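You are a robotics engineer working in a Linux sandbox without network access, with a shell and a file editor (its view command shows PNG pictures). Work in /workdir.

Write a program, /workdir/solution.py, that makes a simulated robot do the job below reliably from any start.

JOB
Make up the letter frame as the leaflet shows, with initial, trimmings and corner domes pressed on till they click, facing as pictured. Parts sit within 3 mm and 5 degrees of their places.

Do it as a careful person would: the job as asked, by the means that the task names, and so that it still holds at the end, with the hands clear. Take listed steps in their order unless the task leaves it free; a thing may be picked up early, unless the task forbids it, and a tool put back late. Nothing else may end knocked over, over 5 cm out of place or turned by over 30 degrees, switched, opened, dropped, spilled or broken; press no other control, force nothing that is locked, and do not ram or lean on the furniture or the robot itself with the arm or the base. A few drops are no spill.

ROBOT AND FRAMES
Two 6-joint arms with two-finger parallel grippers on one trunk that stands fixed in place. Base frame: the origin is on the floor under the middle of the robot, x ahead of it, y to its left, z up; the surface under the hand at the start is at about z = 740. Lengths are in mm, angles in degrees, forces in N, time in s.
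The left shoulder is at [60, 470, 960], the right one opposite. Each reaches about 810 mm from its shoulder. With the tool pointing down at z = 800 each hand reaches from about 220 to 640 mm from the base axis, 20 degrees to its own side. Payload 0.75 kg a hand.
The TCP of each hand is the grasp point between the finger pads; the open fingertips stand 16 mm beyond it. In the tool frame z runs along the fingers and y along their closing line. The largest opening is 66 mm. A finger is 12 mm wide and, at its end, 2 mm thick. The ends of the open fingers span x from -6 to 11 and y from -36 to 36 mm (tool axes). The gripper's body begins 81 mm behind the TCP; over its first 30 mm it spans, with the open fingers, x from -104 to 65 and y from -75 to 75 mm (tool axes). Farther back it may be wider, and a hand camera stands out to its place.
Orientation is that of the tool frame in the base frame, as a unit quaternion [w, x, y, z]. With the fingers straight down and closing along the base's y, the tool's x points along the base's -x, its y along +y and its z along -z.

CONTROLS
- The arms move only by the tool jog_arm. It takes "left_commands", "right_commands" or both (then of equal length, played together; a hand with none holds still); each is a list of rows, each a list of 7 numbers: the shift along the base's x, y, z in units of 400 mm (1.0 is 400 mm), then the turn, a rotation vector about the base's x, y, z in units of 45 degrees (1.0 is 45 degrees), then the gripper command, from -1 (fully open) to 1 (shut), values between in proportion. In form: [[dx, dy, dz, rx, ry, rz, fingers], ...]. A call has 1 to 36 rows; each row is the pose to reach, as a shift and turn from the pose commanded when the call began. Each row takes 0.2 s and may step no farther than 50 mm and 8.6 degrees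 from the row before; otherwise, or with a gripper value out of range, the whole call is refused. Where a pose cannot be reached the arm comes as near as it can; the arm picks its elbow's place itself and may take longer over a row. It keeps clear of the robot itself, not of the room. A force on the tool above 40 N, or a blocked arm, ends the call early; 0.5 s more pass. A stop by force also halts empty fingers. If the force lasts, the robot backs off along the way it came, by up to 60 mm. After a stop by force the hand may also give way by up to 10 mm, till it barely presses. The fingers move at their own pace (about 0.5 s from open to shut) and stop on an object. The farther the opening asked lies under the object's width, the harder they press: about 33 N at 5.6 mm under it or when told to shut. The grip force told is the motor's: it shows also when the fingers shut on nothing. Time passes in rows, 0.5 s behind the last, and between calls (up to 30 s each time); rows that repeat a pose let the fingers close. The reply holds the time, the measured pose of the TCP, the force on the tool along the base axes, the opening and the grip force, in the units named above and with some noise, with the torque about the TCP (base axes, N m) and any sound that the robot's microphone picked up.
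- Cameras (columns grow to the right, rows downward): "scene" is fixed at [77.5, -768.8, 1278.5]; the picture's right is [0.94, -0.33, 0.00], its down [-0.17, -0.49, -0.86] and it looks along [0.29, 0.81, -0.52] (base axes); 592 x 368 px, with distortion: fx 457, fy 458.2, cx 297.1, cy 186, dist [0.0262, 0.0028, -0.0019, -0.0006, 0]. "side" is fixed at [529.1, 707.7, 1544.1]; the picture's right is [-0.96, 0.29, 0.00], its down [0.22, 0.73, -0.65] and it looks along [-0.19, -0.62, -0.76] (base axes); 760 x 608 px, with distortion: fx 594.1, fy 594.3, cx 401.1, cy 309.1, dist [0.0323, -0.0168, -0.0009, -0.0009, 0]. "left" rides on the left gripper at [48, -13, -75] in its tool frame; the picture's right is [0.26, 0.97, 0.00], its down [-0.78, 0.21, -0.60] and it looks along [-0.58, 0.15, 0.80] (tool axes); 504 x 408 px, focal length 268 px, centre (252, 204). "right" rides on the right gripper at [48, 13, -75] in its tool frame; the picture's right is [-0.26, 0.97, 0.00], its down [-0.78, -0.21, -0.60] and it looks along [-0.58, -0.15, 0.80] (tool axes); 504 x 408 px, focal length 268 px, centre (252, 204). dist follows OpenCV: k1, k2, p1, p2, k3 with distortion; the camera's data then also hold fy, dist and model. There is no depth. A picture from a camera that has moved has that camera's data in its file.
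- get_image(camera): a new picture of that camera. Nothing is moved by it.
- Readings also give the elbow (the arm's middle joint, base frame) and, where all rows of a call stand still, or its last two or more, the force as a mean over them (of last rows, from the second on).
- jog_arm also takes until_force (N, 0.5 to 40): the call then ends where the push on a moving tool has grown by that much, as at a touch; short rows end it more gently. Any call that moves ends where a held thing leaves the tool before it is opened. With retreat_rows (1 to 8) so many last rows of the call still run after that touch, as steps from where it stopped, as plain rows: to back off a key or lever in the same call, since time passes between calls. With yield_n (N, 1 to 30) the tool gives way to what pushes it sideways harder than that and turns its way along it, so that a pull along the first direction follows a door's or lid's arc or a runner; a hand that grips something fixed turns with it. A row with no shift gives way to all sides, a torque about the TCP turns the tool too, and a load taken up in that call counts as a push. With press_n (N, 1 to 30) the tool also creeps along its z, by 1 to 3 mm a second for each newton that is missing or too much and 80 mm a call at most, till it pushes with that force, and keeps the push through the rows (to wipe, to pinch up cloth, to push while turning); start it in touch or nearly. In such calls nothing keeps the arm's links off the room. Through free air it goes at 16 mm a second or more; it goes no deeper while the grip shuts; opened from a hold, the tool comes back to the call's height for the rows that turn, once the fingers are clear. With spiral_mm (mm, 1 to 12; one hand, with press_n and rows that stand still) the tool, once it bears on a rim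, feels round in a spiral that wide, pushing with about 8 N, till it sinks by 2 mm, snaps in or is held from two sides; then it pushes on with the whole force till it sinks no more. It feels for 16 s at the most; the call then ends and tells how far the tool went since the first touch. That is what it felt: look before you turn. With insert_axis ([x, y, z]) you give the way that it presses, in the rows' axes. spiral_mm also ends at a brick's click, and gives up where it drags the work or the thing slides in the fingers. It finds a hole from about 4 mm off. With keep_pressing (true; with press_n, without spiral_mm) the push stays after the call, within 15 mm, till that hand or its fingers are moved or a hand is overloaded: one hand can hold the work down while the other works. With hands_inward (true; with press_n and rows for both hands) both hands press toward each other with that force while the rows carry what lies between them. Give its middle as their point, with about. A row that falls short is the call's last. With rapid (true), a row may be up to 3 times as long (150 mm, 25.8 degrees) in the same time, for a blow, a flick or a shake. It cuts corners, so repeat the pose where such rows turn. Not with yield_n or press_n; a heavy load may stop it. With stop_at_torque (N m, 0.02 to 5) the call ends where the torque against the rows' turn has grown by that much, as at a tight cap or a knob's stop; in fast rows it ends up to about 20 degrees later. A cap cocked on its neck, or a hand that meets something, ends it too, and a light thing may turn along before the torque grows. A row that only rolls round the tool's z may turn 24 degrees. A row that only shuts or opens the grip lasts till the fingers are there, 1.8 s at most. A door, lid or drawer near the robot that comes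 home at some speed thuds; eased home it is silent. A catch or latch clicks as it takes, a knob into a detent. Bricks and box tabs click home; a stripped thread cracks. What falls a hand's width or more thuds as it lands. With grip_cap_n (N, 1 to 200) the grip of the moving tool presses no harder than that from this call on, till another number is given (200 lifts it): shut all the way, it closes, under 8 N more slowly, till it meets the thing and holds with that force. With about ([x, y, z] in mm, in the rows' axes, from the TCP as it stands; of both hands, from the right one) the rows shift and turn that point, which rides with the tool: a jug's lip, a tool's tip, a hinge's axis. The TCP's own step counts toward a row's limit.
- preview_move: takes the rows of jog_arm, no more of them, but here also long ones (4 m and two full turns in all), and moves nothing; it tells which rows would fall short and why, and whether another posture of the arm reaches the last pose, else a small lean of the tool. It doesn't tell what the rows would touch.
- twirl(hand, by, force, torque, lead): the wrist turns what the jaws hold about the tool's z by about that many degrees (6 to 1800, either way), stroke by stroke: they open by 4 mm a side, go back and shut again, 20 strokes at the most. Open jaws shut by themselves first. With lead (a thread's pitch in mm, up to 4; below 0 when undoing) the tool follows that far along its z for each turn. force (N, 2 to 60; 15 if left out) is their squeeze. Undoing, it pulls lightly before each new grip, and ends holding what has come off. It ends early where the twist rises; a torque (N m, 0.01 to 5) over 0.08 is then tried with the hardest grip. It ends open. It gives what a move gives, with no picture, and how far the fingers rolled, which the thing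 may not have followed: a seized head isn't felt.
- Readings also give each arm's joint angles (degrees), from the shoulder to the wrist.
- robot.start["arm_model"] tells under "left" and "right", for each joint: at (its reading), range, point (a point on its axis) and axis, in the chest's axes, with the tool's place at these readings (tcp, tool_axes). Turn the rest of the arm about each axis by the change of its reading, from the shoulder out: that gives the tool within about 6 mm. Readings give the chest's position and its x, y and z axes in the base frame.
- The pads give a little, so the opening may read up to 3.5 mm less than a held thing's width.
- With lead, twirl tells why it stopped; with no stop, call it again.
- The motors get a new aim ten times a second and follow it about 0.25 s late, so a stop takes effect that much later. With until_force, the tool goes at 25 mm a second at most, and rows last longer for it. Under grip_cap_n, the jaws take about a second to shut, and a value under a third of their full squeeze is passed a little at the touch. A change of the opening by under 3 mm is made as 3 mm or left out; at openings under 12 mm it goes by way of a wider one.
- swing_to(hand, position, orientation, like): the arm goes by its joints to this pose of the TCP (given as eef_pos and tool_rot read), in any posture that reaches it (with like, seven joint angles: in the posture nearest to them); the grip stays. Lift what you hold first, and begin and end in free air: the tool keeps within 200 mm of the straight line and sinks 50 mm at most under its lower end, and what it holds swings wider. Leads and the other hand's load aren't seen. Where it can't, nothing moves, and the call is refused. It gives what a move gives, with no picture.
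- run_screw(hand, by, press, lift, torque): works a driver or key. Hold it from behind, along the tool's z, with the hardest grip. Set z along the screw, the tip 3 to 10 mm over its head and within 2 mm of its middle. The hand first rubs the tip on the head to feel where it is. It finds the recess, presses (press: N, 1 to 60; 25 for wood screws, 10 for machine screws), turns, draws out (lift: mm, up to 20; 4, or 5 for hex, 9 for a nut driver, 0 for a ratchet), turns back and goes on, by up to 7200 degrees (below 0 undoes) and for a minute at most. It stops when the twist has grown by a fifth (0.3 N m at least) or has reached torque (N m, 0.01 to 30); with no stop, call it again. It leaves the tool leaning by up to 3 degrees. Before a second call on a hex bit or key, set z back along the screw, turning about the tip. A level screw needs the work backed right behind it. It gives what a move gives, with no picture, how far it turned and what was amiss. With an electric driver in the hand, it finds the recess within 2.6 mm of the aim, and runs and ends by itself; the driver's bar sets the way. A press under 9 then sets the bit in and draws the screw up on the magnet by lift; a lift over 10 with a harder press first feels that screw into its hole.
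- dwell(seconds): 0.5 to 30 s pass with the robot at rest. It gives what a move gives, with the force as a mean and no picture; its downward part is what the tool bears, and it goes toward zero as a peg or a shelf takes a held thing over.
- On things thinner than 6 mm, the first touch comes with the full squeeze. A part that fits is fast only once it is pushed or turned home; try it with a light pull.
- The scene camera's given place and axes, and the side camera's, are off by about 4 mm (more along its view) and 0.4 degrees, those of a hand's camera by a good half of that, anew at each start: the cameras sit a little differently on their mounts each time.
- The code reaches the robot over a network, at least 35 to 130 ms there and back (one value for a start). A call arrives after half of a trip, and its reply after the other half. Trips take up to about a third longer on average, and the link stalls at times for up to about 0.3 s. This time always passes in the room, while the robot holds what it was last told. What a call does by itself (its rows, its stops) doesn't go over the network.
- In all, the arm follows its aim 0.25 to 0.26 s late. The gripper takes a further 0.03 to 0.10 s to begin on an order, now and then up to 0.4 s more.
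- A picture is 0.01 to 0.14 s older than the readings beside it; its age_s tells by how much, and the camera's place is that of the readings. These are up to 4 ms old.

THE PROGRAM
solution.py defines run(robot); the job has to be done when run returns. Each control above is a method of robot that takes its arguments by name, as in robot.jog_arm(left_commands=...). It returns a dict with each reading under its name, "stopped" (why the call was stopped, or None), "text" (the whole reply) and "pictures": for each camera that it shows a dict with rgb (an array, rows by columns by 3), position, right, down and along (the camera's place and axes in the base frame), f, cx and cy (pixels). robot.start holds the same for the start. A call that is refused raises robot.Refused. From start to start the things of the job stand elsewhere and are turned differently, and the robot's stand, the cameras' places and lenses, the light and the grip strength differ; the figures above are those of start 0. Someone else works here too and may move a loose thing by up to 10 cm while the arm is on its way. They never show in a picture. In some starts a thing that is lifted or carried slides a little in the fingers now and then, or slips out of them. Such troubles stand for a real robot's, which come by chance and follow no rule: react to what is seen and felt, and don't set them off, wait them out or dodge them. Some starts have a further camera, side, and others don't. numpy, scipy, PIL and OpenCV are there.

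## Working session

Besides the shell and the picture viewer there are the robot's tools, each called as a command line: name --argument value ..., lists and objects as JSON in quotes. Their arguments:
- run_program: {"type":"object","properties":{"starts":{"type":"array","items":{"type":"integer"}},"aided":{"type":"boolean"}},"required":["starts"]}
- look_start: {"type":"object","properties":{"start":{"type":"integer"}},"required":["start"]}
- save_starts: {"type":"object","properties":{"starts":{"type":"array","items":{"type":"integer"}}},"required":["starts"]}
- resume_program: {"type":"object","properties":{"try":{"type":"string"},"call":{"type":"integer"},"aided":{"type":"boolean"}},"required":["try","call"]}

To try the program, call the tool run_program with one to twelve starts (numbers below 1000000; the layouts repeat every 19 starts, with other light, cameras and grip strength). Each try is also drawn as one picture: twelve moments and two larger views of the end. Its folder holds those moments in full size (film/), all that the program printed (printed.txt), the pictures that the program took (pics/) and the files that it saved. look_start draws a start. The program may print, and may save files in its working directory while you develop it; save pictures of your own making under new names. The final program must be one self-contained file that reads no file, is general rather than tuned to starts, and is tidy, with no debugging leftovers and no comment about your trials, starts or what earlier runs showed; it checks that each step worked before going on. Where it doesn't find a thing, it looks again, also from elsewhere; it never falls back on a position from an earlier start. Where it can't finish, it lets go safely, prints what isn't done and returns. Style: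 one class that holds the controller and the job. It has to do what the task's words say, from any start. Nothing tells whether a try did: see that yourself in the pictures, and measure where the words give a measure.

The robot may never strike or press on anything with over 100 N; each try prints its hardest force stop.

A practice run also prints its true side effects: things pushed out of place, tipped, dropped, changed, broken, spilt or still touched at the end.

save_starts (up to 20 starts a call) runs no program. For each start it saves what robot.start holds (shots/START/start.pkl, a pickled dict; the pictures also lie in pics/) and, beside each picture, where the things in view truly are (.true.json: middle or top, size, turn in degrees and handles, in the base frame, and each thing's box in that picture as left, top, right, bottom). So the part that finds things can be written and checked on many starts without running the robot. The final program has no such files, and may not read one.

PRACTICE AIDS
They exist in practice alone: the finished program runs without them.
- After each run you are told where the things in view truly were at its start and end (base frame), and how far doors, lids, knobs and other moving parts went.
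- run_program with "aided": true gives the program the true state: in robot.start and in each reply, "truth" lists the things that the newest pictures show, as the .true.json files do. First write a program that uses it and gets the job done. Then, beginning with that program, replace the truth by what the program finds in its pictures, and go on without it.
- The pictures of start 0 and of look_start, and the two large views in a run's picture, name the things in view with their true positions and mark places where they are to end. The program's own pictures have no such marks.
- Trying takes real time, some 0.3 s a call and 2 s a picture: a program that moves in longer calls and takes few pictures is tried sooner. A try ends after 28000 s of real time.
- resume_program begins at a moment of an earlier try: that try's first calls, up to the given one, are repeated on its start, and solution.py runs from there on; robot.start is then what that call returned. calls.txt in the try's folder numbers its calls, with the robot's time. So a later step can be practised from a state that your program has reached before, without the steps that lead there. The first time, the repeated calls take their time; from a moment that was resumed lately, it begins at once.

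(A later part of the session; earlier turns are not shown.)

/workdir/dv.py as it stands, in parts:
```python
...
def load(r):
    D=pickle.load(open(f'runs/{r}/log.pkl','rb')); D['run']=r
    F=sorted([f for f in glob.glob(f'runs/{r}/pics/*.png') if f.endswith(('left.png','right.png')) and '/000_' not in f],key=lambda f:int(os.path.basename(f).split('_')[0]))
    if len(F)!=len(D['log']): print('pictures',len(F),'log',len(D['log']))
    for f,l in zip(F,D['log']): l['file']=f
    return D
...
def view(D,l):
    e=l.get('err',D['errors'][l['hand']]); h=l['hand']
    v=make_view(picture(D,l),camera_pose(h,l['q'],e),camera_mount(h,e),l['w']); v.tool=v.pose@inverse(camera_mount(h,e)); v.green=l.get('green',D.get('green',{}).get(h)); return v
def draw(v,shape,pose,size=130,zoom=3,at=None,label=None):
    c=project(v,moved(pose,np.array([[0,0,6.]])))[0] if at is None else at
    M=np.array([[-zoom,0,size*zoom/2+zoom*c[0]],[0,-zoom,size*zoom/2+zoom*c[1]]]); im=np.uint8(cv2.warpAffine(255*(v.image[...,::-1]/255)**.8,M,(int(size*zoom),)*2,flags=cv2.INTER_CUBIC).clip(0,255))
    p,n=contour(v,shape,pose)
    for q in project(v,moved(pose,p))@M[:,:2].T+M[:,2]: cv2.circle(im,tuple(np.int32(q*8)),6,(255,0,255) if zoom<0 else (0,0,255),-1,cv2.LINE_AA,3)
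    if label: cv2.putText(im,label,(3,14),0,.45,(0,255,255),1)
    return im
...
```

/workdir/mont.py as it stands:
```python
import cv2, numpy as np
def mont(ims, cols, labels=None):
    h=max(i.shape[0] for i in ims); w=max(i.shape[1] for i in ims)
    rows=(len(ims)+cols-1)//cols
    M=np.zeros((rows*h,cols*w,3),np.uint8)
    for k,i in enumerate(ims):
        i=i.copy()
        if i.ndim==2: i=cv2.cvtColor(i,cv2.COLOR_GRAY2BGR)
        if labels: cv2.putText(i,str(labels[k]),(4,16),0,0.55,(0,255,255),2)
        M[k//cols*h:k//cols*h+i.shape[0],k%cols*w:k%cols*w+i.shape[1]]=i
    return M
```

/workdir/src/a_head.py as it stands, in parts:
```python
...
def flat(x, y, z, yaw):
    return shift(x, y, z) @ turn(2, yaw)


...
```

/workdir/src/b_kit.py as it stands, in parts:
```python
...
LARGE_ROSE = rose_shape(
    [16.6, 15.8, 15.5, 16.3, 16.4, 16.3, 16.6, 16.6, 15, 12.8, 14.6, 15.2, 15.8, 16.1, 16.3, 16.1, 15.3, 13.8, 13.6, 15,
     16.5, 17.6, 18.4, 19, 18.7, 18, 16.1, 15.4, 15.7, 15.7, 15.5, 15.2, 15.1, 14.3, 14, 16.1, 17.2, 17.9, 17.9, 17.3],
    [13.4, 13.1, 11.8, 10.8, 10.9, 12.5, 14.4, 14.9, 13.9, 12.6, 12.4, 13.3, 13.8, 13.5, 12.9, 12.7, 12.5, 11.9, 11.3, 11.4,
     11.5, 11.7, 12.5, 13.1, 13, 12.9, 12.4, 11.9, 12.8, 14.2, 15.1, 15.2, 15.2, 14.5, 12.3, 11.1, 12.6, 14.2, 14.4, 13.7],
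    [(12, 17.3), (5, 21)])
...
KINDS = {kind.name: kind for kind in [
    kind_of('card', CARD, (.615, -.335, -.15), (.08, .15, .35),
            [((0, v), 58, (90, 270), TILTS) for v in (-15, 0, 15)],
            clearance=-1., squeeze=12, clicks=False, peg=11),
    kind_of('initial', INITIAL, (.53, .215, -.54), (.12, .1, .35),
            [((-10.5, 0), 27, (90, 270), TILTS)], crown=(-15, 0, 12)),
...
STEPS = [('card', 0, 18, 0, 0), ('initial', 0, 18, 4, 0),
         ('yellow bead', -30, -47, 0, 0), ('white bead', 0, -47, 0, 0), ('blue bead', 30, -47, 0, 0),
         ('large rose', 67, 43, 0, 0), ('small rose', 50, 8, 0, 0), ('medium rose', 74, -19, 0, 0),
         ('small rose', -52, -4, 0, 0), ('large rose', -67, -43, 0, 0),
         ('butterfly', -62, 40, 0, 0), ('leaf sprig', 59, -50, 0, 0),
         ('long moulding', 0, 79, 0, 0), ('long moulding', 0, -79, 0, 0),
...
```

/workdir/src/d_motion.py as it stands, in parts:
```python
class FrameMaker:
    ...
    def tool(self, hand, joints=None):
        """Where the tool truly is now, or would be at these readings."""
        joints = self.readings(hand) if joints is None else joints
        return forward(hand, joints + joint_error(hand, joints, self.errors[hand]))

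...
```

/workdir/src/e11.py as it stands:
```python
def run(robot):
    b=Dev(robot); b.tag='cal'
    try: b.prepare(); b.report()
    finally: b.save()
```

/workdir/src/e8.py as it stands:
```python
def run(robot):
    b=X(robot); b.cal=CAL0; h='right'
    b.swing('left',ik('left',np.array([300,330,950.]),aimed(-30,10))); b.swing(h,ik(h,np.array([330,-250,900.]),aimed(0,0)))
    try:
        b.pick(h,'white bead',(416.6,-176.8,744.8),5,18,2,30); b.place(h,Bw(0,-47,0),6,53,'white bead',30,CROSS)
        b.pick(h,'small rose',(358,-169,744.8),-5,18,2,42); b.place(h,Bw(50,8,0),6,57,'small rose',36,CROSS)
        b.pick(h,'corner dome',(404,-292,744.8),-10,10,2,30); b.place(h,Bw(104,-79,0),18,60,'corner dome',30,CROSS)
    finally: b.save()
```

```bash
cd /workdir; cat src/dev.py src/e12.py src/z_run.py plans.py dv.py; ls start0/pics runs shots
```

```text
# ---- development wrapper
import pickle, time, traceback
np.set_printoptions(precision=2,suppress=True,linewidth=220)
class Tap:
    def __init__(s,robot): s.r=robot; s.start=robot.start; s.Refused=robot.Refused; s.n=0; s.last=None
    def __getattr__(s,k):
        def f(**kw):
            s.n+=1; r=getattr(s.r,k)(**kw); s.last=r
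            if k!='get_image':
                for ln in r['text'].split('\n'):
                    if not ln.startswith(('left','right','chest','time_s','stops so','stopped in')): OUT.append(f'   >> {s.n} {ln[:200]}')
            return r
        return f
OUT=[]
def fmt(v):
    if isinstance(v,(float,np.floating)): return f'{v:.2f}'
    if isinstance(v,(tuple,list)): return '('+' '.join(map(fmt,v))+')'
    if isinstance(v,np.ndarray): return '['+' '.join(f'{x:.1f}' for x in v.ravel())+']'
    return str(v)
class Dev(FrameMaker):
    def __init__(s,robot): s.log=[]; s.tag=''; s.truth=None; s.pushes=None; super().__init__(Tap(robot))
    def trace(s,*v): OUT.append(f'{s.robot.n} '+' '.join(map(fmt,v)))
    def look(s,hand):
        import sys
        v=super().look(hand); r=s.robot.last; s.truth=r.get('truth'); v.n=s.robot.n; f=sys._getframe(1); tag=f.f_code.co_name
        if tag=='look_at': tag=f.f_back.f_code.co_name
        s.log.append(dict(n=s.robot.n,tag=tag,name=s.tag,hand=hand,q=s.readings(hand),now={k:v for k,v in s.now.items() if k.startswith(hand)},err=s.errors[hand].copy(),board=s.board.copy(),w=s.now[hand+'_gripper_width'],truth=s.truth,green=s.green[hand],focal=v.focal,
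                          held=s.held and (s.held.part.kind.name,s.held.pose.copy()),parts=[(p.kind.name,None if p.pose is None else p.pose.copy(),p.done) for p in s.parts],tray=s.tray,riser=s.riser))
        return v
    def play(s,hand,path,opening=None,**k):
        try: super().play(hand,path,opening,**k)
        finally:
            if s.pushes is not None: s.pushes.append((*(spot_of(s.tool(hand),s.pp)-s.p0),s.now[hand+'_ft_force'][2]))
    def bear_down(s,hand,point,forces,floor):
        s.pp=point; s.p0=spot_of(s.tool(hand),point); s.pushes=[]
        try: return super().bear_down(hand,point,forces,floor)
        finally: s.trace('   push',' '.join(f'{p[2]:.1f}/{p[3]:.0f}' for p in s.pushes),'side',np.array(s.pushes[-1][:2])); s.pushes=None
    def fit_part(s,name,place): s.tag=name; s.trace('=====',name,place[:2,3],'cpu',round(time.process_time())); super().fit_part(name,place)
    def share_out(s,chart,wanted):
        r=super().share_out(chart,wanted); s.trace('survey',r,[(p.kind.name[:7],None if p.pose is None else np.r_[p.pose[:2,3],yaw_of(p.pose)].round()) for p in wanted]); return r
    def prepare(s):
        super().prepare()
        for h in HANDS:
            M=[project(Record(pose=camera_pose(h,x.joints,s.errors[h]),**vars(x)),moved(s.board,PEGS)[x.numbers])-x.pixels for x in s.sightings if x.hand==h]
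            s.trace(h,len(M),'rms',float(np.sqrt((np.vstack(M)**2).mean())),s.errors[h][:12],s.errors[h][24:])
        s.trace('board',s.board[:3,3],yaw_of(s.board))
    def save(s):
        open('trace.txt','w').write('\n'.join(OUT)+'\n')
        pickle.dump(dict(log=s.log,errors=s.errors,board=s.board,sight=s.sightings,start=s.robot.start.get('truth')),open('log.pkl','wb'))
def run(robot):
    b=Dev(robot)
    try: b.do_job()
    except Exception: traceback.print_exc()
    finally: b.save(); print('calls',b.robot.n,'pictures',len(b.log),'cpu',round(time.process_time()))


def run(robot):
    FrameMaker(robot).do_job()
from inst import *
import json
B={0:(437,70),1:(490,73),2:(532,66),3:(442,70),4:(547,64),5:(541,-74),6:(439,53),7:(493,80),8:(491,22),9:(488,68),10:(484,69),11:(589,17),12:(440,-30),13:(441,-19),14:(541,14),15:(543,17),16:(537,-22),17:(495,123),18:(593,76)}
NAME=dict(large='large rose',small='small rose',medium='medium rose',dome='corner dome',sprig='leaf sprig',fly='butterfly',white='white bead',blue='blue bead',yellow='yellow bead')
def scene(n):
    T={}
    for f in glob.glob(f'shots/{n}/pics/*.true.json'):
        j=json.load(open(f)); j=j if isinstance(j,list) else j.get('things') or list(j.values())[0]
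        for t in j: T[(t['name'],*t['centre'])]=t
    M=[t for t in T.values() if t['name']=='corner dome']; c=np.mean([t['centre'] for t in M],0); tray=flat(c[0],c[1],744,M[0]['yaw'])@inverse(flat(332.5,-254,744,-97))
    b=FrameMaker.__new__(FrameMaker); b.board=flat(*B[n],748,-90); b.riser=None; b.active=None; b.parts=[]
    def add(name,pose): b.parts.append(Record(kind=KINDS[name],pose=pose,done=False,regrips=0))
    for k,(x,y,a) in REF.items(): add(NAME[k.rstrip('0123')],tray@flat(x,y,744,dict(white=300,blue=30,yellow=40).get(k,a)-97))
    for t in T.values():
        nm={'mount card':'card','dotted initial':'initial'}.get(t['name'],t['name'])
        if nm in('card','initial','long moulding','short moulding'): add(nm,flat(*t['centre'][:2],t['foot_top_z'][0],t['yaw']))
    b.tray=tray@flat(377,-259.5,744,-97); b.right_limit=moved(b.tray,TRAY_RIM.solids[0])[:,1].min()-10
    return b
if __name__=='__main__':
  for n in map(int,sys.argv[1:]) if sys.argv[1:] else range(19):
    b=scene(n); o=f'{n:2d} '; t=time.time()
    for name,*pl in STEPS:
        place=flat(*pl); L=[p for p in b.parts if p.kind.name==name and not p.done]
        if not L: o+=' ?'+name; continue
        part=min(L,key=lambda p:norm((p.pose-b.board@place)[:2,3])); o+=' '+''.join(w[0] for w in name.split())+':'
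        if name=='card': b.riser=part.pose
        for i in range(3):
            m=b.plan(part,place); tl=180-slope_of(m.grip); o+=f"{m.hand[0].upper()}{'-' if m.grip[2,0]>1e-3 else ''}{tl:.0f}"+('>' if m.rest is not None else (f'l{m.lean}' if m.lean else ''))
            if m.rest is None or m.cost>100: o+=f'({m.cost:.0f})' if m.cost>7 else ''; break
            part.pose=m.rest; part.regrips+=1
        part.done=True; part.pose=b.board@place
    print(o,f'{time.time()-t:.0f}s',flush=True)
from lib import *
import pickle,sys,glob,time,os
from mont import mont
np.set_printoptions(precision=2,suppress=True,linewidth=220)
def load(r):
    D=pickle.load(open(f'runs/{r}/log.pkl','rb')); D['run']=r
    F=sorted([f for f in glob.glob(f'runs/{r}/pics/*.png') if f.endswith(('left.png','right.png')) and '/000_' not in f],key=lambda f:int(os.path.basename(f).split('_')[0]))
    if len(F)!=len(D['log']): print('pictures',len(F),'log',len(D['log']))
    for f,l in zip(F,D['log']): l['file']=f
    return D
def picture(D,l):
    return dict(rgb=cv2.imread(l['file'])[...,::-1],f=267.5,cx=252.,cy=204.)
def view(D,l):
    e=l.get('err',D['errors'][l['hand']]); h=l['hand']
    v=make_view(picture(D,l),camera_pose(h,l['q'],e),camera_mount(h,e),l['w']); v.tool=v.pose@inverse(camera_mount(h,e)); v.green=l.get('green',D.get('green',{}).get(h)); return v
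def draw(v,shape,pose,size=130,zoom=3,at=None,label=None):
    c=project(v,moved(pose,np.array([[0,0,6.]])))[0] if at is None else at
    M=np.array([[-zoom,0,size*zoom/2+zoom*c[0]],[0,-zoom,size*zoom/2+zoom*c[1]]]); im=np.uint8(cv2.warpAffine(255*(v.image[...,::-1]/255)**.8,M,(int(size*zoom),)*2,flags=cv2.INTER_CUBIC).clip(0,255))
    p,n=contour(v,shape,pose)
    for q in project(v,moved(pose,p))@M[:,:2].T+M[:,2]: cv2.circle(im,tuple(np.int32(q*8)),6,(255,0,255) if zoom<0 else (0,0,255),-1,cv2.LINE_AA,3)
    if label: cv2.putText(im,label,(3,14),0,.45,(0,255,255),1)
    return im
DATA=['013_start104','014_start107','014_start106','014_start100','014_start116']

def greens(D):
    D['green']={}; P=moved(D['board'],level_loop(list(product(range(-90,91,15),range(-70,71,14))),0))
    for h in HANDS:
        C=[]
        for l in D['log']:
            if l['tag']=='cal' and l['hand']==h:
                v=view(D,l); px=project(v,P); C.append(sample(v.image,px)[sample(v.clear,px)>0])
        D['green'][h]=np.median(np.vstack(C),0)
runs:
002_start0
003_start0
004_start0
005_start0
006_start0
007_start0
007_start1
008_start0
008_start1
009_start0
010_start0
011_start0
012_start0
013_start104
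014_start100
014_start106
014_start107
014_start116
015_start116
016_start116
017_start104
017_start116

shots:
0
1
10
11
12
13
14
15
16
17
18
2
3
4
5
6
7
8
9

start0/pics:
000_left.json
000_left.png
000_right.json
000_right.png
000_scene.json
000_scene.png
000_side.json
000_side.png
```

View /workdir/start0/pics/000_side.png

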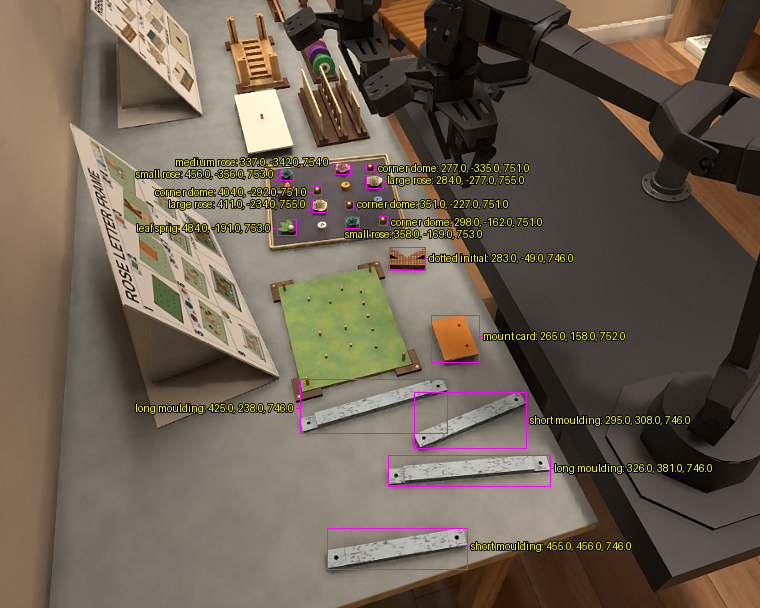

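run_program --starts '[19]' --aided true

```text
start 19: the program ran to its end; ended at 1325 s after 718 calls; force stops 0; side effects: lf cream broken; picture: runs/018_start19/film.png
truly, at the start (base frame, mm): long moulding middle [425.0, 238.0, 746.0], turned 1.0 degrees; short moulding middle [295.0, 308.0, 746.0], turned 7.0 degrees; long moulding middle [326.0, 381.0, 746.0], turned 168.0 degrees; short moulding middle [455.0, 456.0, 746.0], turned -8.0 degrees; mount card middle [265.0, 158.0, 752.0], turned -4.0 degrees; dotted initial middle [283.0, -49.0, 746.0], turned -108.0 degrees; corner dome middle [298.0, -162.0, 751.0], turned -97.0 degrees; corner dome middle [277.0, -335.0, 751.0], turned -97.0 degrees; corner dome middle [351.0, -227.0, 751.0], turned -97.0 degrees; corner dome middle [404.0, -292.0, 751.0], turned -97.0 degrees; large rose middle [411.0, -234.0, 755.0], turned -97.0 degrees; large rose middle [284.0, -277.0, 755.0], turned -27.0 degrees; small rose middle [358.0, -169.0, 753.0], turned -67.0 degrees; small rose middle [456.0, -356.0, 753.0], turned 43.0 degrees; medium rose middle [337.0, -342.0, 754.0], turned -87.0 degrees; leaf sprig middle [484.0, -191.0, 753.0], turned -47.0 degrees
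truly, at the end (base frame, mm): long moulding middle [425.0, 238.0, 746.0], turned 1.0 degrees; short moulding middle [295.0, 308.0, 746.0], turned 7.0 degrees; long moulding middle [326.0, 381.0, 746.0], turned 168.0 degrees; short moulding middle [455.0, 456.0, 746.0], turned -8.0 degrees; mount card middle [457.0, 71.0, 750.0], turned -90.0 degrees; dotted initial middle [456.0, 70.0, 758.0], turned -90.0 degrees; corner dome middle [299.0, -162.0, 751.0], turned -97.0 degrees; corner dome middle [278.0, -334.0, 751.0], turned -97.0 degrees; corner dome middle [351.0, -227.0, 751.0], turned -97.0 degrees; corner dome middle [404.0, -291.0, 751.0], turned -97.0 degrees; large rose middle [285.0, -277.0, 755.0], turned -27.0 degrees; small rose middle [358.0, -169.0, 753.0], turned -67.0 degrees; small rose middle [456.0, -356.0, 753.0], turned 43.0 degrees; medium rose middle [337.0, -342.0, 754.0], turned -87.0 degrees; leaf sprig middle [484.0, -191.0, 753.0], turned -47.0 degrees; paper butterfly middle [464.0, -299.0, 752.0], turned -132.0 degrees
Stopped: the large rose would not go on
Not done: large rose, small rose, medium rose, small rose, large rose, butterfly, leaf sprig, long moulding, long moulding, short moulding, short moulding, corner dome, corner dome, corner dome, corner dome
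calls 718 pictures 144 cpu 72
```

```bash
cd /workdir; cut -c1-260 runs/018_start19/trace.txt
```

```text
104 left 12 rms 0.22 [-0.4 0.5 -0.2 0.4 0.5 0.0 -0.0 -0.2 0.3 1.2 -0.5 0.0] [1.0 3.0 4.0 -0.3 0.1 0.1]
104 right 12 rms 0.16 [0.5 0.4 -0.6 -1.6 1.2 -0.6 0.0 0.1 -0.5 -1.5 -0.4 -0.0] [-0.6 2.1 1.6 -0.1 -0.0 -0.0]
104 board [436.5 69.4 748.0] -90.02
127 survey True ((card [264.0 158.0 -1.0]) (initial [278.0 -48.0 -107.0]) (yellow  [342.0 -286.0 0.0]) (white b [416.0 -178.0 0.0]) (blue be [288.0 -220.0 0.0]) (large r [408.0 -234.0 0.0]) (small r [356.0 -170.0 0.0]) (medium  [334.0 -344.0 0.0]) (small r [45
127 ===== card [0.0 18.0] cpu 22
131 inspect card 0.81 0.83 [263.5 157.6 750.0] -3.83 [-0.5 -0.4]
131 plan left 0.24 tilt 5.00 lean 0 rest None
136 above left 0.93 [0.4 -0.0 -0.4] -0.08
151    push -0.1/8 -0.1/4 side [-0.0 -0.1]
157 shut 0.00 57.30 0.88 [-0.1 0.1 -0.4] -0.11
161 hover 0.92 [0.1 0.1 -0.1] [0.1 0.1 0.0] 57.30
161 scene 0.76 [0.1 -0.0 0.1] [-0.1 0.1 -0.0]
175    push -2.2/2 -2.7/4 -3.0/8 -3.9/8 -4.4/9 -4.8/2 side [-0.7 0.1]
175 set 0 0 6.56 0
179 placed 0.78 [-0.1 0.3 -0.3] 0.23
179 ===== initial [0.0 18.0] cpu 22
183 inspect initial 0.57 0.65 [282.7 -48.8 740.0] -108.68 [4.7 -0.8]
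183 plan left 0.08 tilt 5.00 lean 0 rest None
186 above left 0.64 [0.1 -0.4 -2.8] 0.26
193    push -0.0/8 0.1/0 side [-0.1 0.0]
202 shut -0.03 24.60 0.65 [0.0 -0.3 0.5] 1.73
206 hover 0.71 [-0.0 -0.1 -0.3] [0.1 -0.1 -0.1] 24.60
206 scene 0.66 [0.5 0.1 -0.3] [0.0 -0.1 -0.0]
   >> 218 heard: snap
219    push -5.9/2 -9.7/10 -9.8/13 -10.0/16 -10.2/14 -11.4/16 -11.4/13 side [-1.3 0.4]
219 set 0 0 -0.87 1
224 placed 0.60 [0.6 0.1 -0.0] -0.10
224 ===== yellow bead [-30.0 -47.0] cpu 23
228 inspect yellow bead 0.33 0.80 [342.3 -285.1 744.0] -58.82 [0.3 0.9]
228 plan right 1.17 tilt 30.00 lean 0 rest None
232 above right 0.76 [0.5 -0.1 0.9] 0.00
238    push -0.2/7 -0.1/6 side [0.4 0.5]
246 shut 0.88 16.80 0.60 [0.2 0.2 -0.5] 0.00
251 hover 0.85 [-0.4 -0.1 0.9] [-0.1 -1.8 0.0] 16.80
251 peg 0.70 [0.1 0.4]
251 scene 0.72 [0.3 0.4 0.4] [0.2 0.2 0.1]
   >> 264 heard: snap
265    push -3.2/6 -7.4/6 -7.5/8 -7.7/13 -7.7/16 -8.9/16 -8.6/1 side [-0.5 -0.5]
265 set 0 0 -0.15 2
269 placed 0.78 [-0.3 -0.0 0.0] 0.00
269 ===== white bead [0.0 -47.0] cpu 23
272 inspect white bead 0.60 0.91 [416.1 -176.8 744.0] -157.09 [0.1 1.2]
272 plan right 0.63 tilt 20.00 lean 0 rest None
275 above right 0.80 [-0.5 0.2 2.4] 0.00
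282    push -1.6/6 -1.7/9 -1.6/5 side [0.3 -0.2]
290 shut 0.57 16.80 0.57 [-0.2 -0.1 0.7] 0.00
294 hover 0.81 [0.9 0.4 -5.4] [-0.0 -7.2 0.0] 16.80
301    push -0.7/3 -0.7/5 -0.7/4 side [-0.1 -0.2]
306 inspect white bead 0.62 0.91 [415.5 -176.2 744.0] -155.63 [-0.6 0.7]
306 plan right 0.63 tilt 20.00 lean 0 rest None
309 above right 0.79 [-1.0 0.1 2.4] 0.00
318    push -0.2/9 -0.0/2 side [0.5 0.5]
323 shut 0.65 16.80 0.56 [-0.3 -0.1 0.5] -0.00
327 hover 0.80 [0.6 0.4 -4.8] [0.1 -9.2 -0.0] 16.80
335    push -0.1/5 0.0/0 side [0.1 0.1]
340 inspect white bead 0.54 0.91 [416.1 -174.9 744.0] -156.88 [0.5 1.2]
340 plan right 0.63 tilt 20.00 lean 0 rest None
343 above right 0.80 [-0.9 0.4 2.4] -0.00
352    push -0.1/6 0.0/2 side [0.1 0.0]
360 shut 0.68 16.80 0.58 [-0.4 0.1 -0.1] -22.00
364 hover 0.60 [-0.2 -0.1 0.4] [-0.1 -0.7 0.0] 16.80
364 peg 0.78 [-0.1 -0.0]
364 scene 0.53 [0.4 1.2 0.2] [-0.1 -0.1 0.5]
   >> 379 heard: snap
380    push -0.1/8 -0.7/13 -0.8/13 -6.2/8 -6.4/14 -7.7/16 -7.7/9 side [-0.5 -1.4]
380 set 0 0 -0.66 3
384 placed 0.64 [0.3 0.2 0.1] 14.00
384 ===== blue bead [30.0 -47.0] cpu 24
387 inspect blue bead 0.50 0.70 [290.1 -220.3 744.0] -68.79 [2.1 -0.3]
387 plan right 0.48 tilt 20.00 lean 0 rest None
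390 above right 0.77 [0.0 -0.2 -0.7] 0.00
406    push -0.2/9 0.0/5 side [0.0 0.2]
411 shut 0.83 16.80 0.61 [-0.2 -0.3 0.5] 0.00
416 hover 0.88 [0.9 0.4 -2.1] [0.1 -1.9 0.1] 16.80
416 peg 0.00 [0.0 0.0]
416 scene 0.64 [0.3 0.5 0.8] [-0.1 0.1 -0.2]
432    push -3.5/4 -8.2/4 -8.4/9 -8.5/14 -8.5/18 -8.5/17 -8.6/20 -8.3/9 side [0.0 -0.4]
432 set 0 0 -0.06 3
436 placed 0.73 [0.5 -0.4 -0.1] 1.00
   >> 452 heard: snap
453    push -0.5/5 -0.8/11 -0.9/15 -1.0/17 -2.1/20 -0.9/1 side [0.4 0.8]
454 pressed right 0.77 [-0.2 -0.1 1.0] 0.18 4
454 ===== large rose [67.0 43.0] cpu 25
457 inspect large rose 0.50 0.89 [409.3 -234.6 744.0] -97.06 [1.3 -0.6]
457 plan right 1.30 tilt 25.00 lean 0 rest None
460 above right 0.89 [-0.3 -0.3 0.1] -0.00
469    push -0.1/6 0.3/1 side [0.3 0.3]
   >> 475 heard: crack
477 shut 1.04 23.40 0.41 [-1.9 1.5 1.8] -0.61
482 inspect large rose 0.43 0.48 [411.7 -234.0 744.0] -97.40 [2.3 0.6]
506 survey True ((large r [280.0 -278.0 0.0]) (small r [356.0 -168.0 0.0]) (medium  [334.0 -344.0 0.0]) (small r [454.0 -358.0 0.0]) (large r [410.0 -234.0 0.0]) (butterf [460.0 -300.0 -122.0]) (leaf sp [474.0 -188.0 -36.0]) (long mo [326.0 380.0 169.0]) (long
509 inspect large rose 0.46 0.45 [411.5 -233.9 744.0] -97.32 [1.5 0.1]
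533 survey True ((large r [282.0 -278.0 0.0]) (small r [356.0 -170.0 0.0]) (medium  [334.0 -344.0 0.0]) (small r [454.0 -358.0 0.0]) (large r [410.0 -234.0 0.0]) (butterf [460.0 -300.0 -122.0]) (leaf sp [474.0 -188.0 -36.0]) (long mo [328.0 380.0 169.0]) (long
536 inspect large rose 0.45 0.45 [411.6 -233.8 744.0] -97.80 [1.6 0.2]
560 survey True ((large r [280.0 -278.0 0.0]) (small r [356.0 -168.0 0.0]) (medium  [334.0 -342.0 0.0]) (small r [454.0 -358.0 0.0]) (large r [410.0 -234.0 0.0]) (butterf [460.0 -300.0 -122.0]) (leaf sp [474.0 -188.0 -36.0]) (long mo [328.0 380.0 169.0]) (long
563 inspect large rose 0.46 0.44 [411.5 -233.8 744.0] -97.42 [1.5 0.2]
586 survey True ((large r [280.0 -278.0 0.0]) (small r [356.0 -168.0 0.0]) (medium  [334.0 -344.0 0.0]) (small r [454.0 -358.0 0.0]) (large r [410.0 -234.0 0.0]) (butterf [460.0 -300.0 -122.0]) (leaf sp [474.0 -188.0 -36.0]) (long mo [328.0 380.0 169.0]) (long
589 inspect large rose 0.46 0.43 [411.7 -233.8 744.0] -97.42 [1.7 0.2]
612 survey True ((large r [282.0 -278.0 0.0]) (small r [356.0 -170.0 0.0]) (medium  [334.0 -344.0 0.0]) (small r [454.0 -358.0 0.0]) (large r [410.0 -234.0 0.0]) (butterf [460.0 -300.0 -122.0]) (leaf sp [474.0 -188.0 -36.0]) (long mo [328.0 380.0 169.0]) (long
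615 inspect large rose 0.46 0.45 [411.6 -233.9 744.0] -97.25 [1.6 0.1]
639 survey True ((large r [280.0 -278.0 0.0]) (small r [356.0 -170.0 0.0]) (medium  [334.0 -344.0 0.0]) (small r [454.0 -358.0 0.0]) (large r [408.0 -234.0 0.0]) (butterf [460.0 -300.0 -122.0]) (leaf sp [474.0 -188.0 -36.0]) (long mo [328.0 380.0 169.0]) (long
642 inspect large rose 0.47 0.43 [411.7 -233.7 744.0] -97.17 [3.7 0.3]
665 survey True ((large r [282.0 -278.0 0.0]) (small r [356.0 -170.0 0.0]) (medium  [334.0 -344.0 0.0]) (small r [454.0 -358.0 0.0]) (large r [410.0 -234.0 0.0]) (butterf [460.0 -300.0 -122.0]) (leaf sp [474.0 -188.0 -36.0]) (long mo [328.0 380.0 169.0]) (long
668 inspect large rose 0.46 0.45 [411.4 -233.9 744.0] -97.24 [1.4 0.1]
691 survey True ((large r [282.0 -278.0 0.0]) (small r [356.0 -170.0 0.0]) (medium  [334.0 -344.0 0.0]) (small r [454.0 -358.0 0.0]) (large r [410.0 -234.0 0.0]) (butterf [460.0 -300.0 -122.0]) (leaf sp [474.0 -188.0 -36.0]) (long mo [328.0 380.0 169.0]) (long
694 inspect large rose 0.45 0.44 [411.6 -233.9 744.0] -97.47 [1.6 0.1]
717 survey True ((large r [280.0 -278.0 0.0]) (small r [356.0 -170.0 0.0]) (medium  [334.0 -342.0 0.0]) (small r [454.0 -358.0 0.0]) (large r [410.0 -234.0 0.0]) (butterf [460.0 -300.0 -122.0]) (leaf sp [474.0 -188.0 -36.0]) (long mo [328.0 380.0 169.0]) (long
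```

View /workdir/runs/018_start19/film.png

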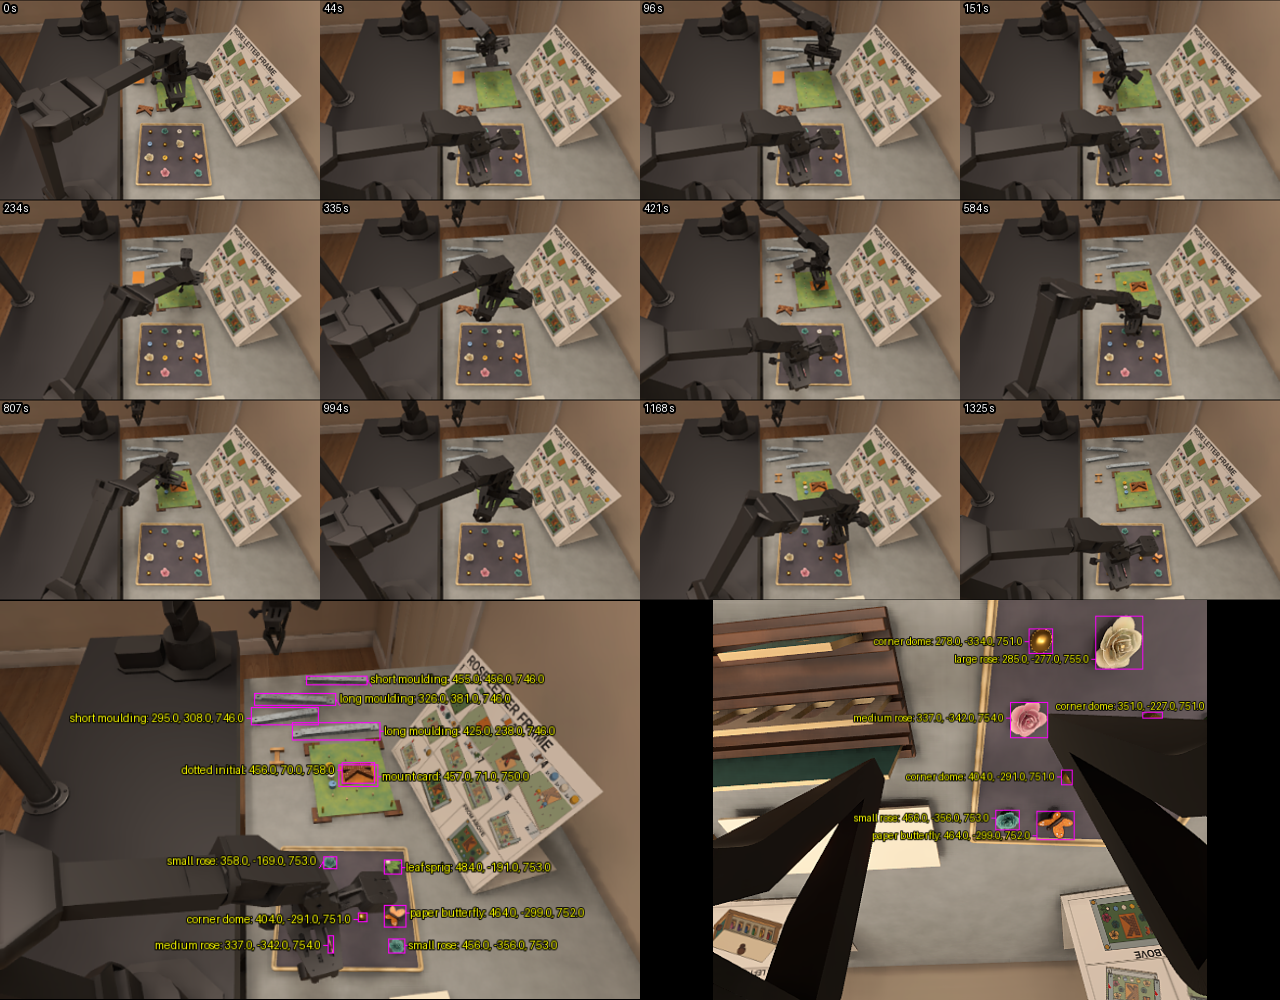

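```bash
cd /workdir; grep -l crack runs/*/printed.txt runs/*/calls.txt 2>/dev/null; sed -n '468,480p' runs/018_start19/calls.txt | cut -c1-220; grep -n "grip_cap\|def grip\|def shut" e*.py base.py src/x*.py src/e*.py | cut -c1-220; cat > t30.py <<'E'
from dv import *
D=load('018_start19')
ims=[]
for l in D['log']:
    if l['n'] in (457,460,477,482):
        v=view(D,l); p=flat(410,-234,744,-97); ims.append(draw(v,LARGE_ROSE,p,size=150,zoom=2.2,label=f"{l['n']} {l['tag']}")); print(l['now'])
cv2.imwrite('v/a.png',np.hstack(ims))
E
python3 t30.py | cut -c1-400
```

```text
468 838.2 s jog_arm
469 839.4 s jog_arm
470 840.6 s jog_arm
471 841.5 s jog_arm
472 842.5 s jog_arm
473 843.5 s jog_arm
474 844.5 s jog_arm
475 846.4 s jog_arm
476 847.5 s dwell
477 847.5 s get_image
478 849.1 s jog_arm
479 851.3 s jog_arm
480 856.1 s jog_arm
src/x1.py:28:        s.play(h,[s.aim[h]]*7,width=0,grip_cap_n=cap); s.show(h,s.G,at(),'shut'); s.pic(h,name+' shut')
src/e9.py:6:        b.play(h,[ik('left',np.array([300,300,900.]),aimed(-30,0))],grip_cap_n=200)
src/e_job.py:123:    def grips_for(self, part):
src/e_job.py:132:    def grip_costs(self, hand, grips, pose, relief, margin):
src/e_job.py:217:        self.set_fingers(hand, 0, grip_cap_n=kind.squeeze)
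src/e_job.py:335:        self.set_fingers(hand, 0, grip_cap_n=200)
{'right_eef_pos': [435.8, -234.7, 816.3], 'right_tool_rot': [-0.136, 0.013, 0.991, 0.009], 'right_ft_force': [6.5, 3.8, -3.2], 'right_mean force': [7.26, 4.08, -2.45], 'right_moment': [-0.07, 0.15, 0.02], 'right_gripper_width': 65.9, 'right_gripper_force': 0.1, 'right_joint angles': [28.3, 37.5, 0.0, 83.2, 8.8, 72.8, 26.1], 'right_elbow': [261.9, -360.9, 1162.0]}
{'right_eef_pos': [415.5, -242.2, 802.1], 'right_tool_rot': [-0.142, 0.741, 0.632, 0.178], 'right_ft_force': [1.3, 0.9, 0.0], 'right_mean force': [1.38, 0.84, 0.6], 'right_moment': [-0.05, 0.04, 0.08], 'right_gripper_width': 41.0, 'right_gripper_force': 0.0, 'right_joint angles': [22.6, 23.5, 0.0, 116.6, 43.7, 32.3, 85.6], 'right_elbow': [221.0, -403.2, 1211.0]}
{'right_eef_pos': [413.2, -244.1, 765.8], 'right_tool_rot': [-0.142, 0.744, 0.63, 0.171], 'right_ft_force': [3.4, 1.2, -0.7], 'right_mean force': [2.68, 0.55, 0.22], 'right_moment': [0.01, 0.14, 0.08], 'right_gripper_width': 23.4, 'right_gripper_force': 32.8, 'right_joint angles': [22.6, 28.9, 0.0, 116.8, 49.4, 28.7, 79.2], 'right_elbow': [241.9, -394.0, 1193.9]}
{'right_eef_pos': [442.0, -234.4, 831.6], 'right_tool_rot': [-0.121, 0.02, 0.992, 0.019], 'right_ft_force': [-4.3, -3.2, 1.8], 'right_mean force': [-4.68, -2.71, 0.59], 'right_moment': [0.09, -0.09, -0.06], 'right_gripper_width': 65.9, 'right_gripper_force': 0.1, 'right_joint angles': [27.9, 35.6, 0.0, 83.0, 9.0, 72.8, 26.6], 'right_elbow': [257.1, -366.0, 1169.0]}
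```

View /workdir/v/a.png

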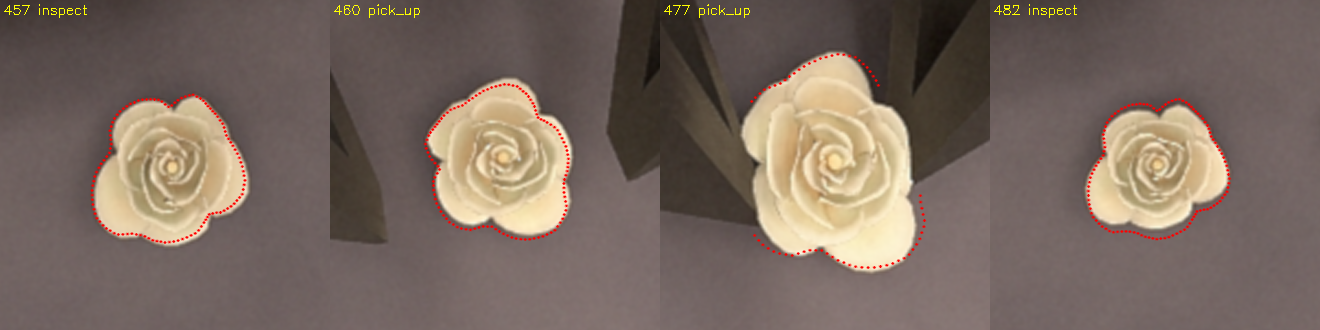

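```bash
cd /workdir; cat src/x1.py | cut -c1-260; grep -n "cap" src/e10.py src/e11.py src/e8.py src/e7.py src/x0.py | cut -c1-260; for r in 010 011 012 013 015 016 017; do grep -h "shut" runs/${r}*/printed.txt | cut -c1-200 | head -12; done
```

```text
def cs(t): return np.cos(np.radians(t)),np.sin(np.radians(t))
class X(Core):
    G=np.array([4,0,12.])
    def truth(s,h,name,near):
        s.pic(h,'look'); T=[t for t in s.log.pop()['truth'] if t['name']==name]
        return min(T,key=lambda t:np.linalg.norm(np.array(t['centre'][:2])-near[:2])) if T else None
    def tr(s,name,p):
        T=[t for t in s.log[-1]['truth'] if t['name']==name]
        if T: t=min(T,key=lambda t:np.linalg.norm(np.array(t['centre'])-p)); print('truth',t['centre'],t['yaw'],t['tilt'],t['foot_top_z'])
        else: print()
    def probe(s,h,name,O,heading,t,clear,wopen,off=0):
        R=aimed(heading,t); c,n=cs(t); at=np.array(O)+(clear+4.5*c+4.2*n)*UP+rz(heading)@[off,0,0]
        s.play(h,[s.solve(h,at+50*UP-R@s.G,R)],width=wopen); s.line(h,at+30*UP-R@s.G,R); s.line(h,at+4*UP-R@s.G,R,step=8); s.settle(h,at,R,s.G,.6,free=False)
        s.play(h,[s.aim[h]]*6,width=0); s.show(h,s.G,at,f'probe {name} {heading} {t} {off}'); s.pic(h,f'{name} probe {heading} {t} {off}'); s.tr(name,at)
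        s.play(h,[s.aim[h]]*4,width=wopen); s.line(h,at+35*UP-R@s.G,R,step=8)
    def pick(s,h,name,O,heading,t,clear,wopen,off=(0,0),cap=200,yaw=0):
        R=aimed(heading,t); c,n=cs(t); zG=clear+4.5*c+4.2*n; O=np.array(O,float)
        def at(): return O+zG*UP+rz(yaw)@[*off,0]
        s.play(h,[s.solve(h,at()+70*UP-R@s.G,R)],width=wopen)
        for z in(35,30):
            s.line(h,at()+z*UP-R@s.G,R); T=s.truth(h,name,O)
            if T is not None:
                if np.linalg.norm(O[:2]-T['centre'][:2])>8: print('moved',T)
                if name!='leaf sprig': O[:2]=T['centre'][:2]
                pass
        s.pic(h,name+' above'); s.line(h,at()+4*UP-R@s.G,R,step=8)
        print(name,s.settle(h,at(),R,s.G,.6,free=False)); s.pic(h,name+' at')
        s.play(h,[s.aim[h]]*7,width=0,grip_cap_n=cap); s.show(h,s.G,at(),'shut'); s.pic(h,name+' shut')
        pp,RR=s.pose(h); s.pt=RR.T@(O-pp); s.Rh=RR.T@rz(yaw); print('pt',s.pt)
        s.line(h,pp+12*UP,RR,step=4); s.line(h,pp+55*UP,RR); s.pic(h,name+' lift'); pp,RR=s.pose(h); print('held',pp+RR@s.pt,end=' '); s.tr(name,pp)
        s.R=RR
    def peck(s,h,P,top,R,d):
        pt=s.pt; rad=rz(s.aim[h][0]); T=P+rad@[*d,0]+top*UP
        s.line(h,T+9*UP-R@pt,R,step=4); s.line(h,T+5*UP+rad@[1.5,0,0]-R@pt,R,step=4)
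        k=s.settle(h,T,R,pt,.4,free=2.)
        q=s.read(h); J=np.radians(jac(h,q,pt)[:3]); pp,RR=s.pose(h); dz=T[2]-.5-(pp+RR@pt)[2]
        s.nudge(h,np.array([0,dz/J[2,1],0,0,0,0])); a=s.aim[h]; o=f'{s.n} off {d} it {k[0]}'
        def st(): pp,RR=s.pose(h); return f" | {rad.T@(pp+RR@pt-P)} Fz {s.now[h+'_ft_force'][2]}"
        o+=st(); ff=jac(h,q,pt)[:3].T@-UP/STIFF
        s.play(h,[a+ff*f for f in(1.5,3,3)]); print(o+st()); return a,ff
    def press(s,h,P,name,top=45):
        pp,RR=s.pose(h); z=(pp+RR@s.pt-P)[2]; q=s.read(h); a=s.aim[h].copy(); ff=jac(h,q,s.pt)[:3].T@-UP/STIFF; f=0
        while f<top and not s.now['stopped'] and s.now[h+'_ft_force'][2]<29:
            f+=5; s.play(h,[a+ff*f]*2); s.show(h,s.pt,P,f'F{f}')
            if 'snap' in s.now['text']: break
        s.pic(h,name+' pressed')
        s.play(h,[a+ff*f*k for k in(.6,.3,0)]+[a-3*ff]*2); s.show(h,s.pt,P,'relax')
    def leave(s,h,w,name):
        s.play(h,[s.aim[h]]*4,width=w); pp,RR=s.pose(h); s.line(h,pp+25*UP,RR,step=6); s.pic(h,name+' after');s.tr(name,pp); s.line(h,pp+70*UP,RR)
    def place(s,h,P,top,turn,name,w,offs=(),force=45):
        R=rz(turn)@s.Rh.T; s.play(h,[s.solve(h,P+60*UP-R@s.pt,R)]); s.line(h,P+(top+14)*UP-R@s.pt,R); s.pic(h,name+' hover'); Z=[]
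        for d in offs:
            a,ff=s.peck(h,P,top,R,d); pp,RR=s.pose(h); Z.append((pp+RR@s.pt-P)[2]); s.play(h,[a])
        s.peck(h,P,top,R,offs[int(np.argmin(Z))] if Z else (0,0)); s.pic(h,name+' on'); s.press(h,P,name,force); s.leave(h,w,name)
CROSS=[(0,0),(1,0),(-1,0),(0,1),(0,-1),(2,0),(-2,0),(0,2),(0,-2),(3,0),(-3,0),(0,3),(0,-3)]
9 shut d [-0.13 -0.08 -0.17] e [ 0.17 -0.14 -0.04 -0.19  0.27  0.08] F [-0.08  0.17  2.34] tau [ 0.17 -0.44  0.19  0.06  0.16 -0.01] w 0.0 tilt 17.7
14 shut d [0.22 0.33 0.17] e [-0.01 -1.13 -0.03  0.03 -0.09  0.02] F [ 0.71  0.77 -0.16] tau [ 0.1   0.32  0.14  0.03 -0.03  0.  ] w 16.9 tilt 17.8
178 shut d [-0.72 -0.13 -0.48] e [ 0.24 -0.15  0.06 -0.37  0.02  0.37] F [ 0.06 -1.18  4.22] tau [-0.18 -1.98 -0.59 -0.13  0.13  0.  ] w 21.1 tilt 17.6
346 shut d [-0.3  -0.21  0.33] e [ 0.04 -0.81  0.01 -0.18 -0.18  0.33] F [ 0.6   0.34 -0.04] tau [-0.2  -0.52 -0.65 -0.05 -0.29  0.02] w 14.8 tilt 9.6
13 shut d [-0.45 -0.05  0.18] e [-0.19 -1.21 -0.15  0.13  0.06 -0.07] F [ 0.49 -0.39 -0.17] w 57.6 tilt 10.1
57 shut d [-0.07 -1.43  0.92] e [-0.14 -1.65 -0.06  0.08 -0.14 -0.19] F [-0.19  1.46 -0.07] w 26.2 tilt 24.9
105 shut d [1.43 0.88 0.78] e [-0.06 -0.25 -0.43  0.33  0.04 -0.61] F [-3.1  -2.68  2.11] w 26.3 tilt 10.1
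176 shut d [-0.23  0.59 -0.07] e [ 0.2  -0.37 -0.42 -0.2  -0.07  0.15] F [-4.91  3.52  1.86] w 20.8 tilt 14.8
```

```bash
cd /workdir; cat > t30.py <<'E'
from dv import *
D=load('018_start19')
ims=[]
for l in D['log']:
    if l['n'] in (246,251,269,290,294,323,327,360,364,384,411,416,436,202,206):
        v=view(D,l); k=KINDS[l['name']]
        h=l['held'] or next(m['held'] for m in D['log'] if m['n']>l['n']-30 and m['held'] and m['name']==l['name'])
        p=v.tool@h[1]
        if l['tag']=='install': p=D['board']@flat(*[s[1:] for s in STEPS if s[0]==l['name']][0])
        ims.append(draw(v,k.shape,p,size=100 if k.size<40 else 250,zoom=2.6 if k.size<40 else 1.04,label=f"{l['n']} {l['tag']}"))
cv2.imwrite('v/a.png',np.vstack([np.hstack(ims[i:i+5]) for i in (0,5,10)]))
E
python3 t30.py | cut -c1-400
```

```text
(no output)
```

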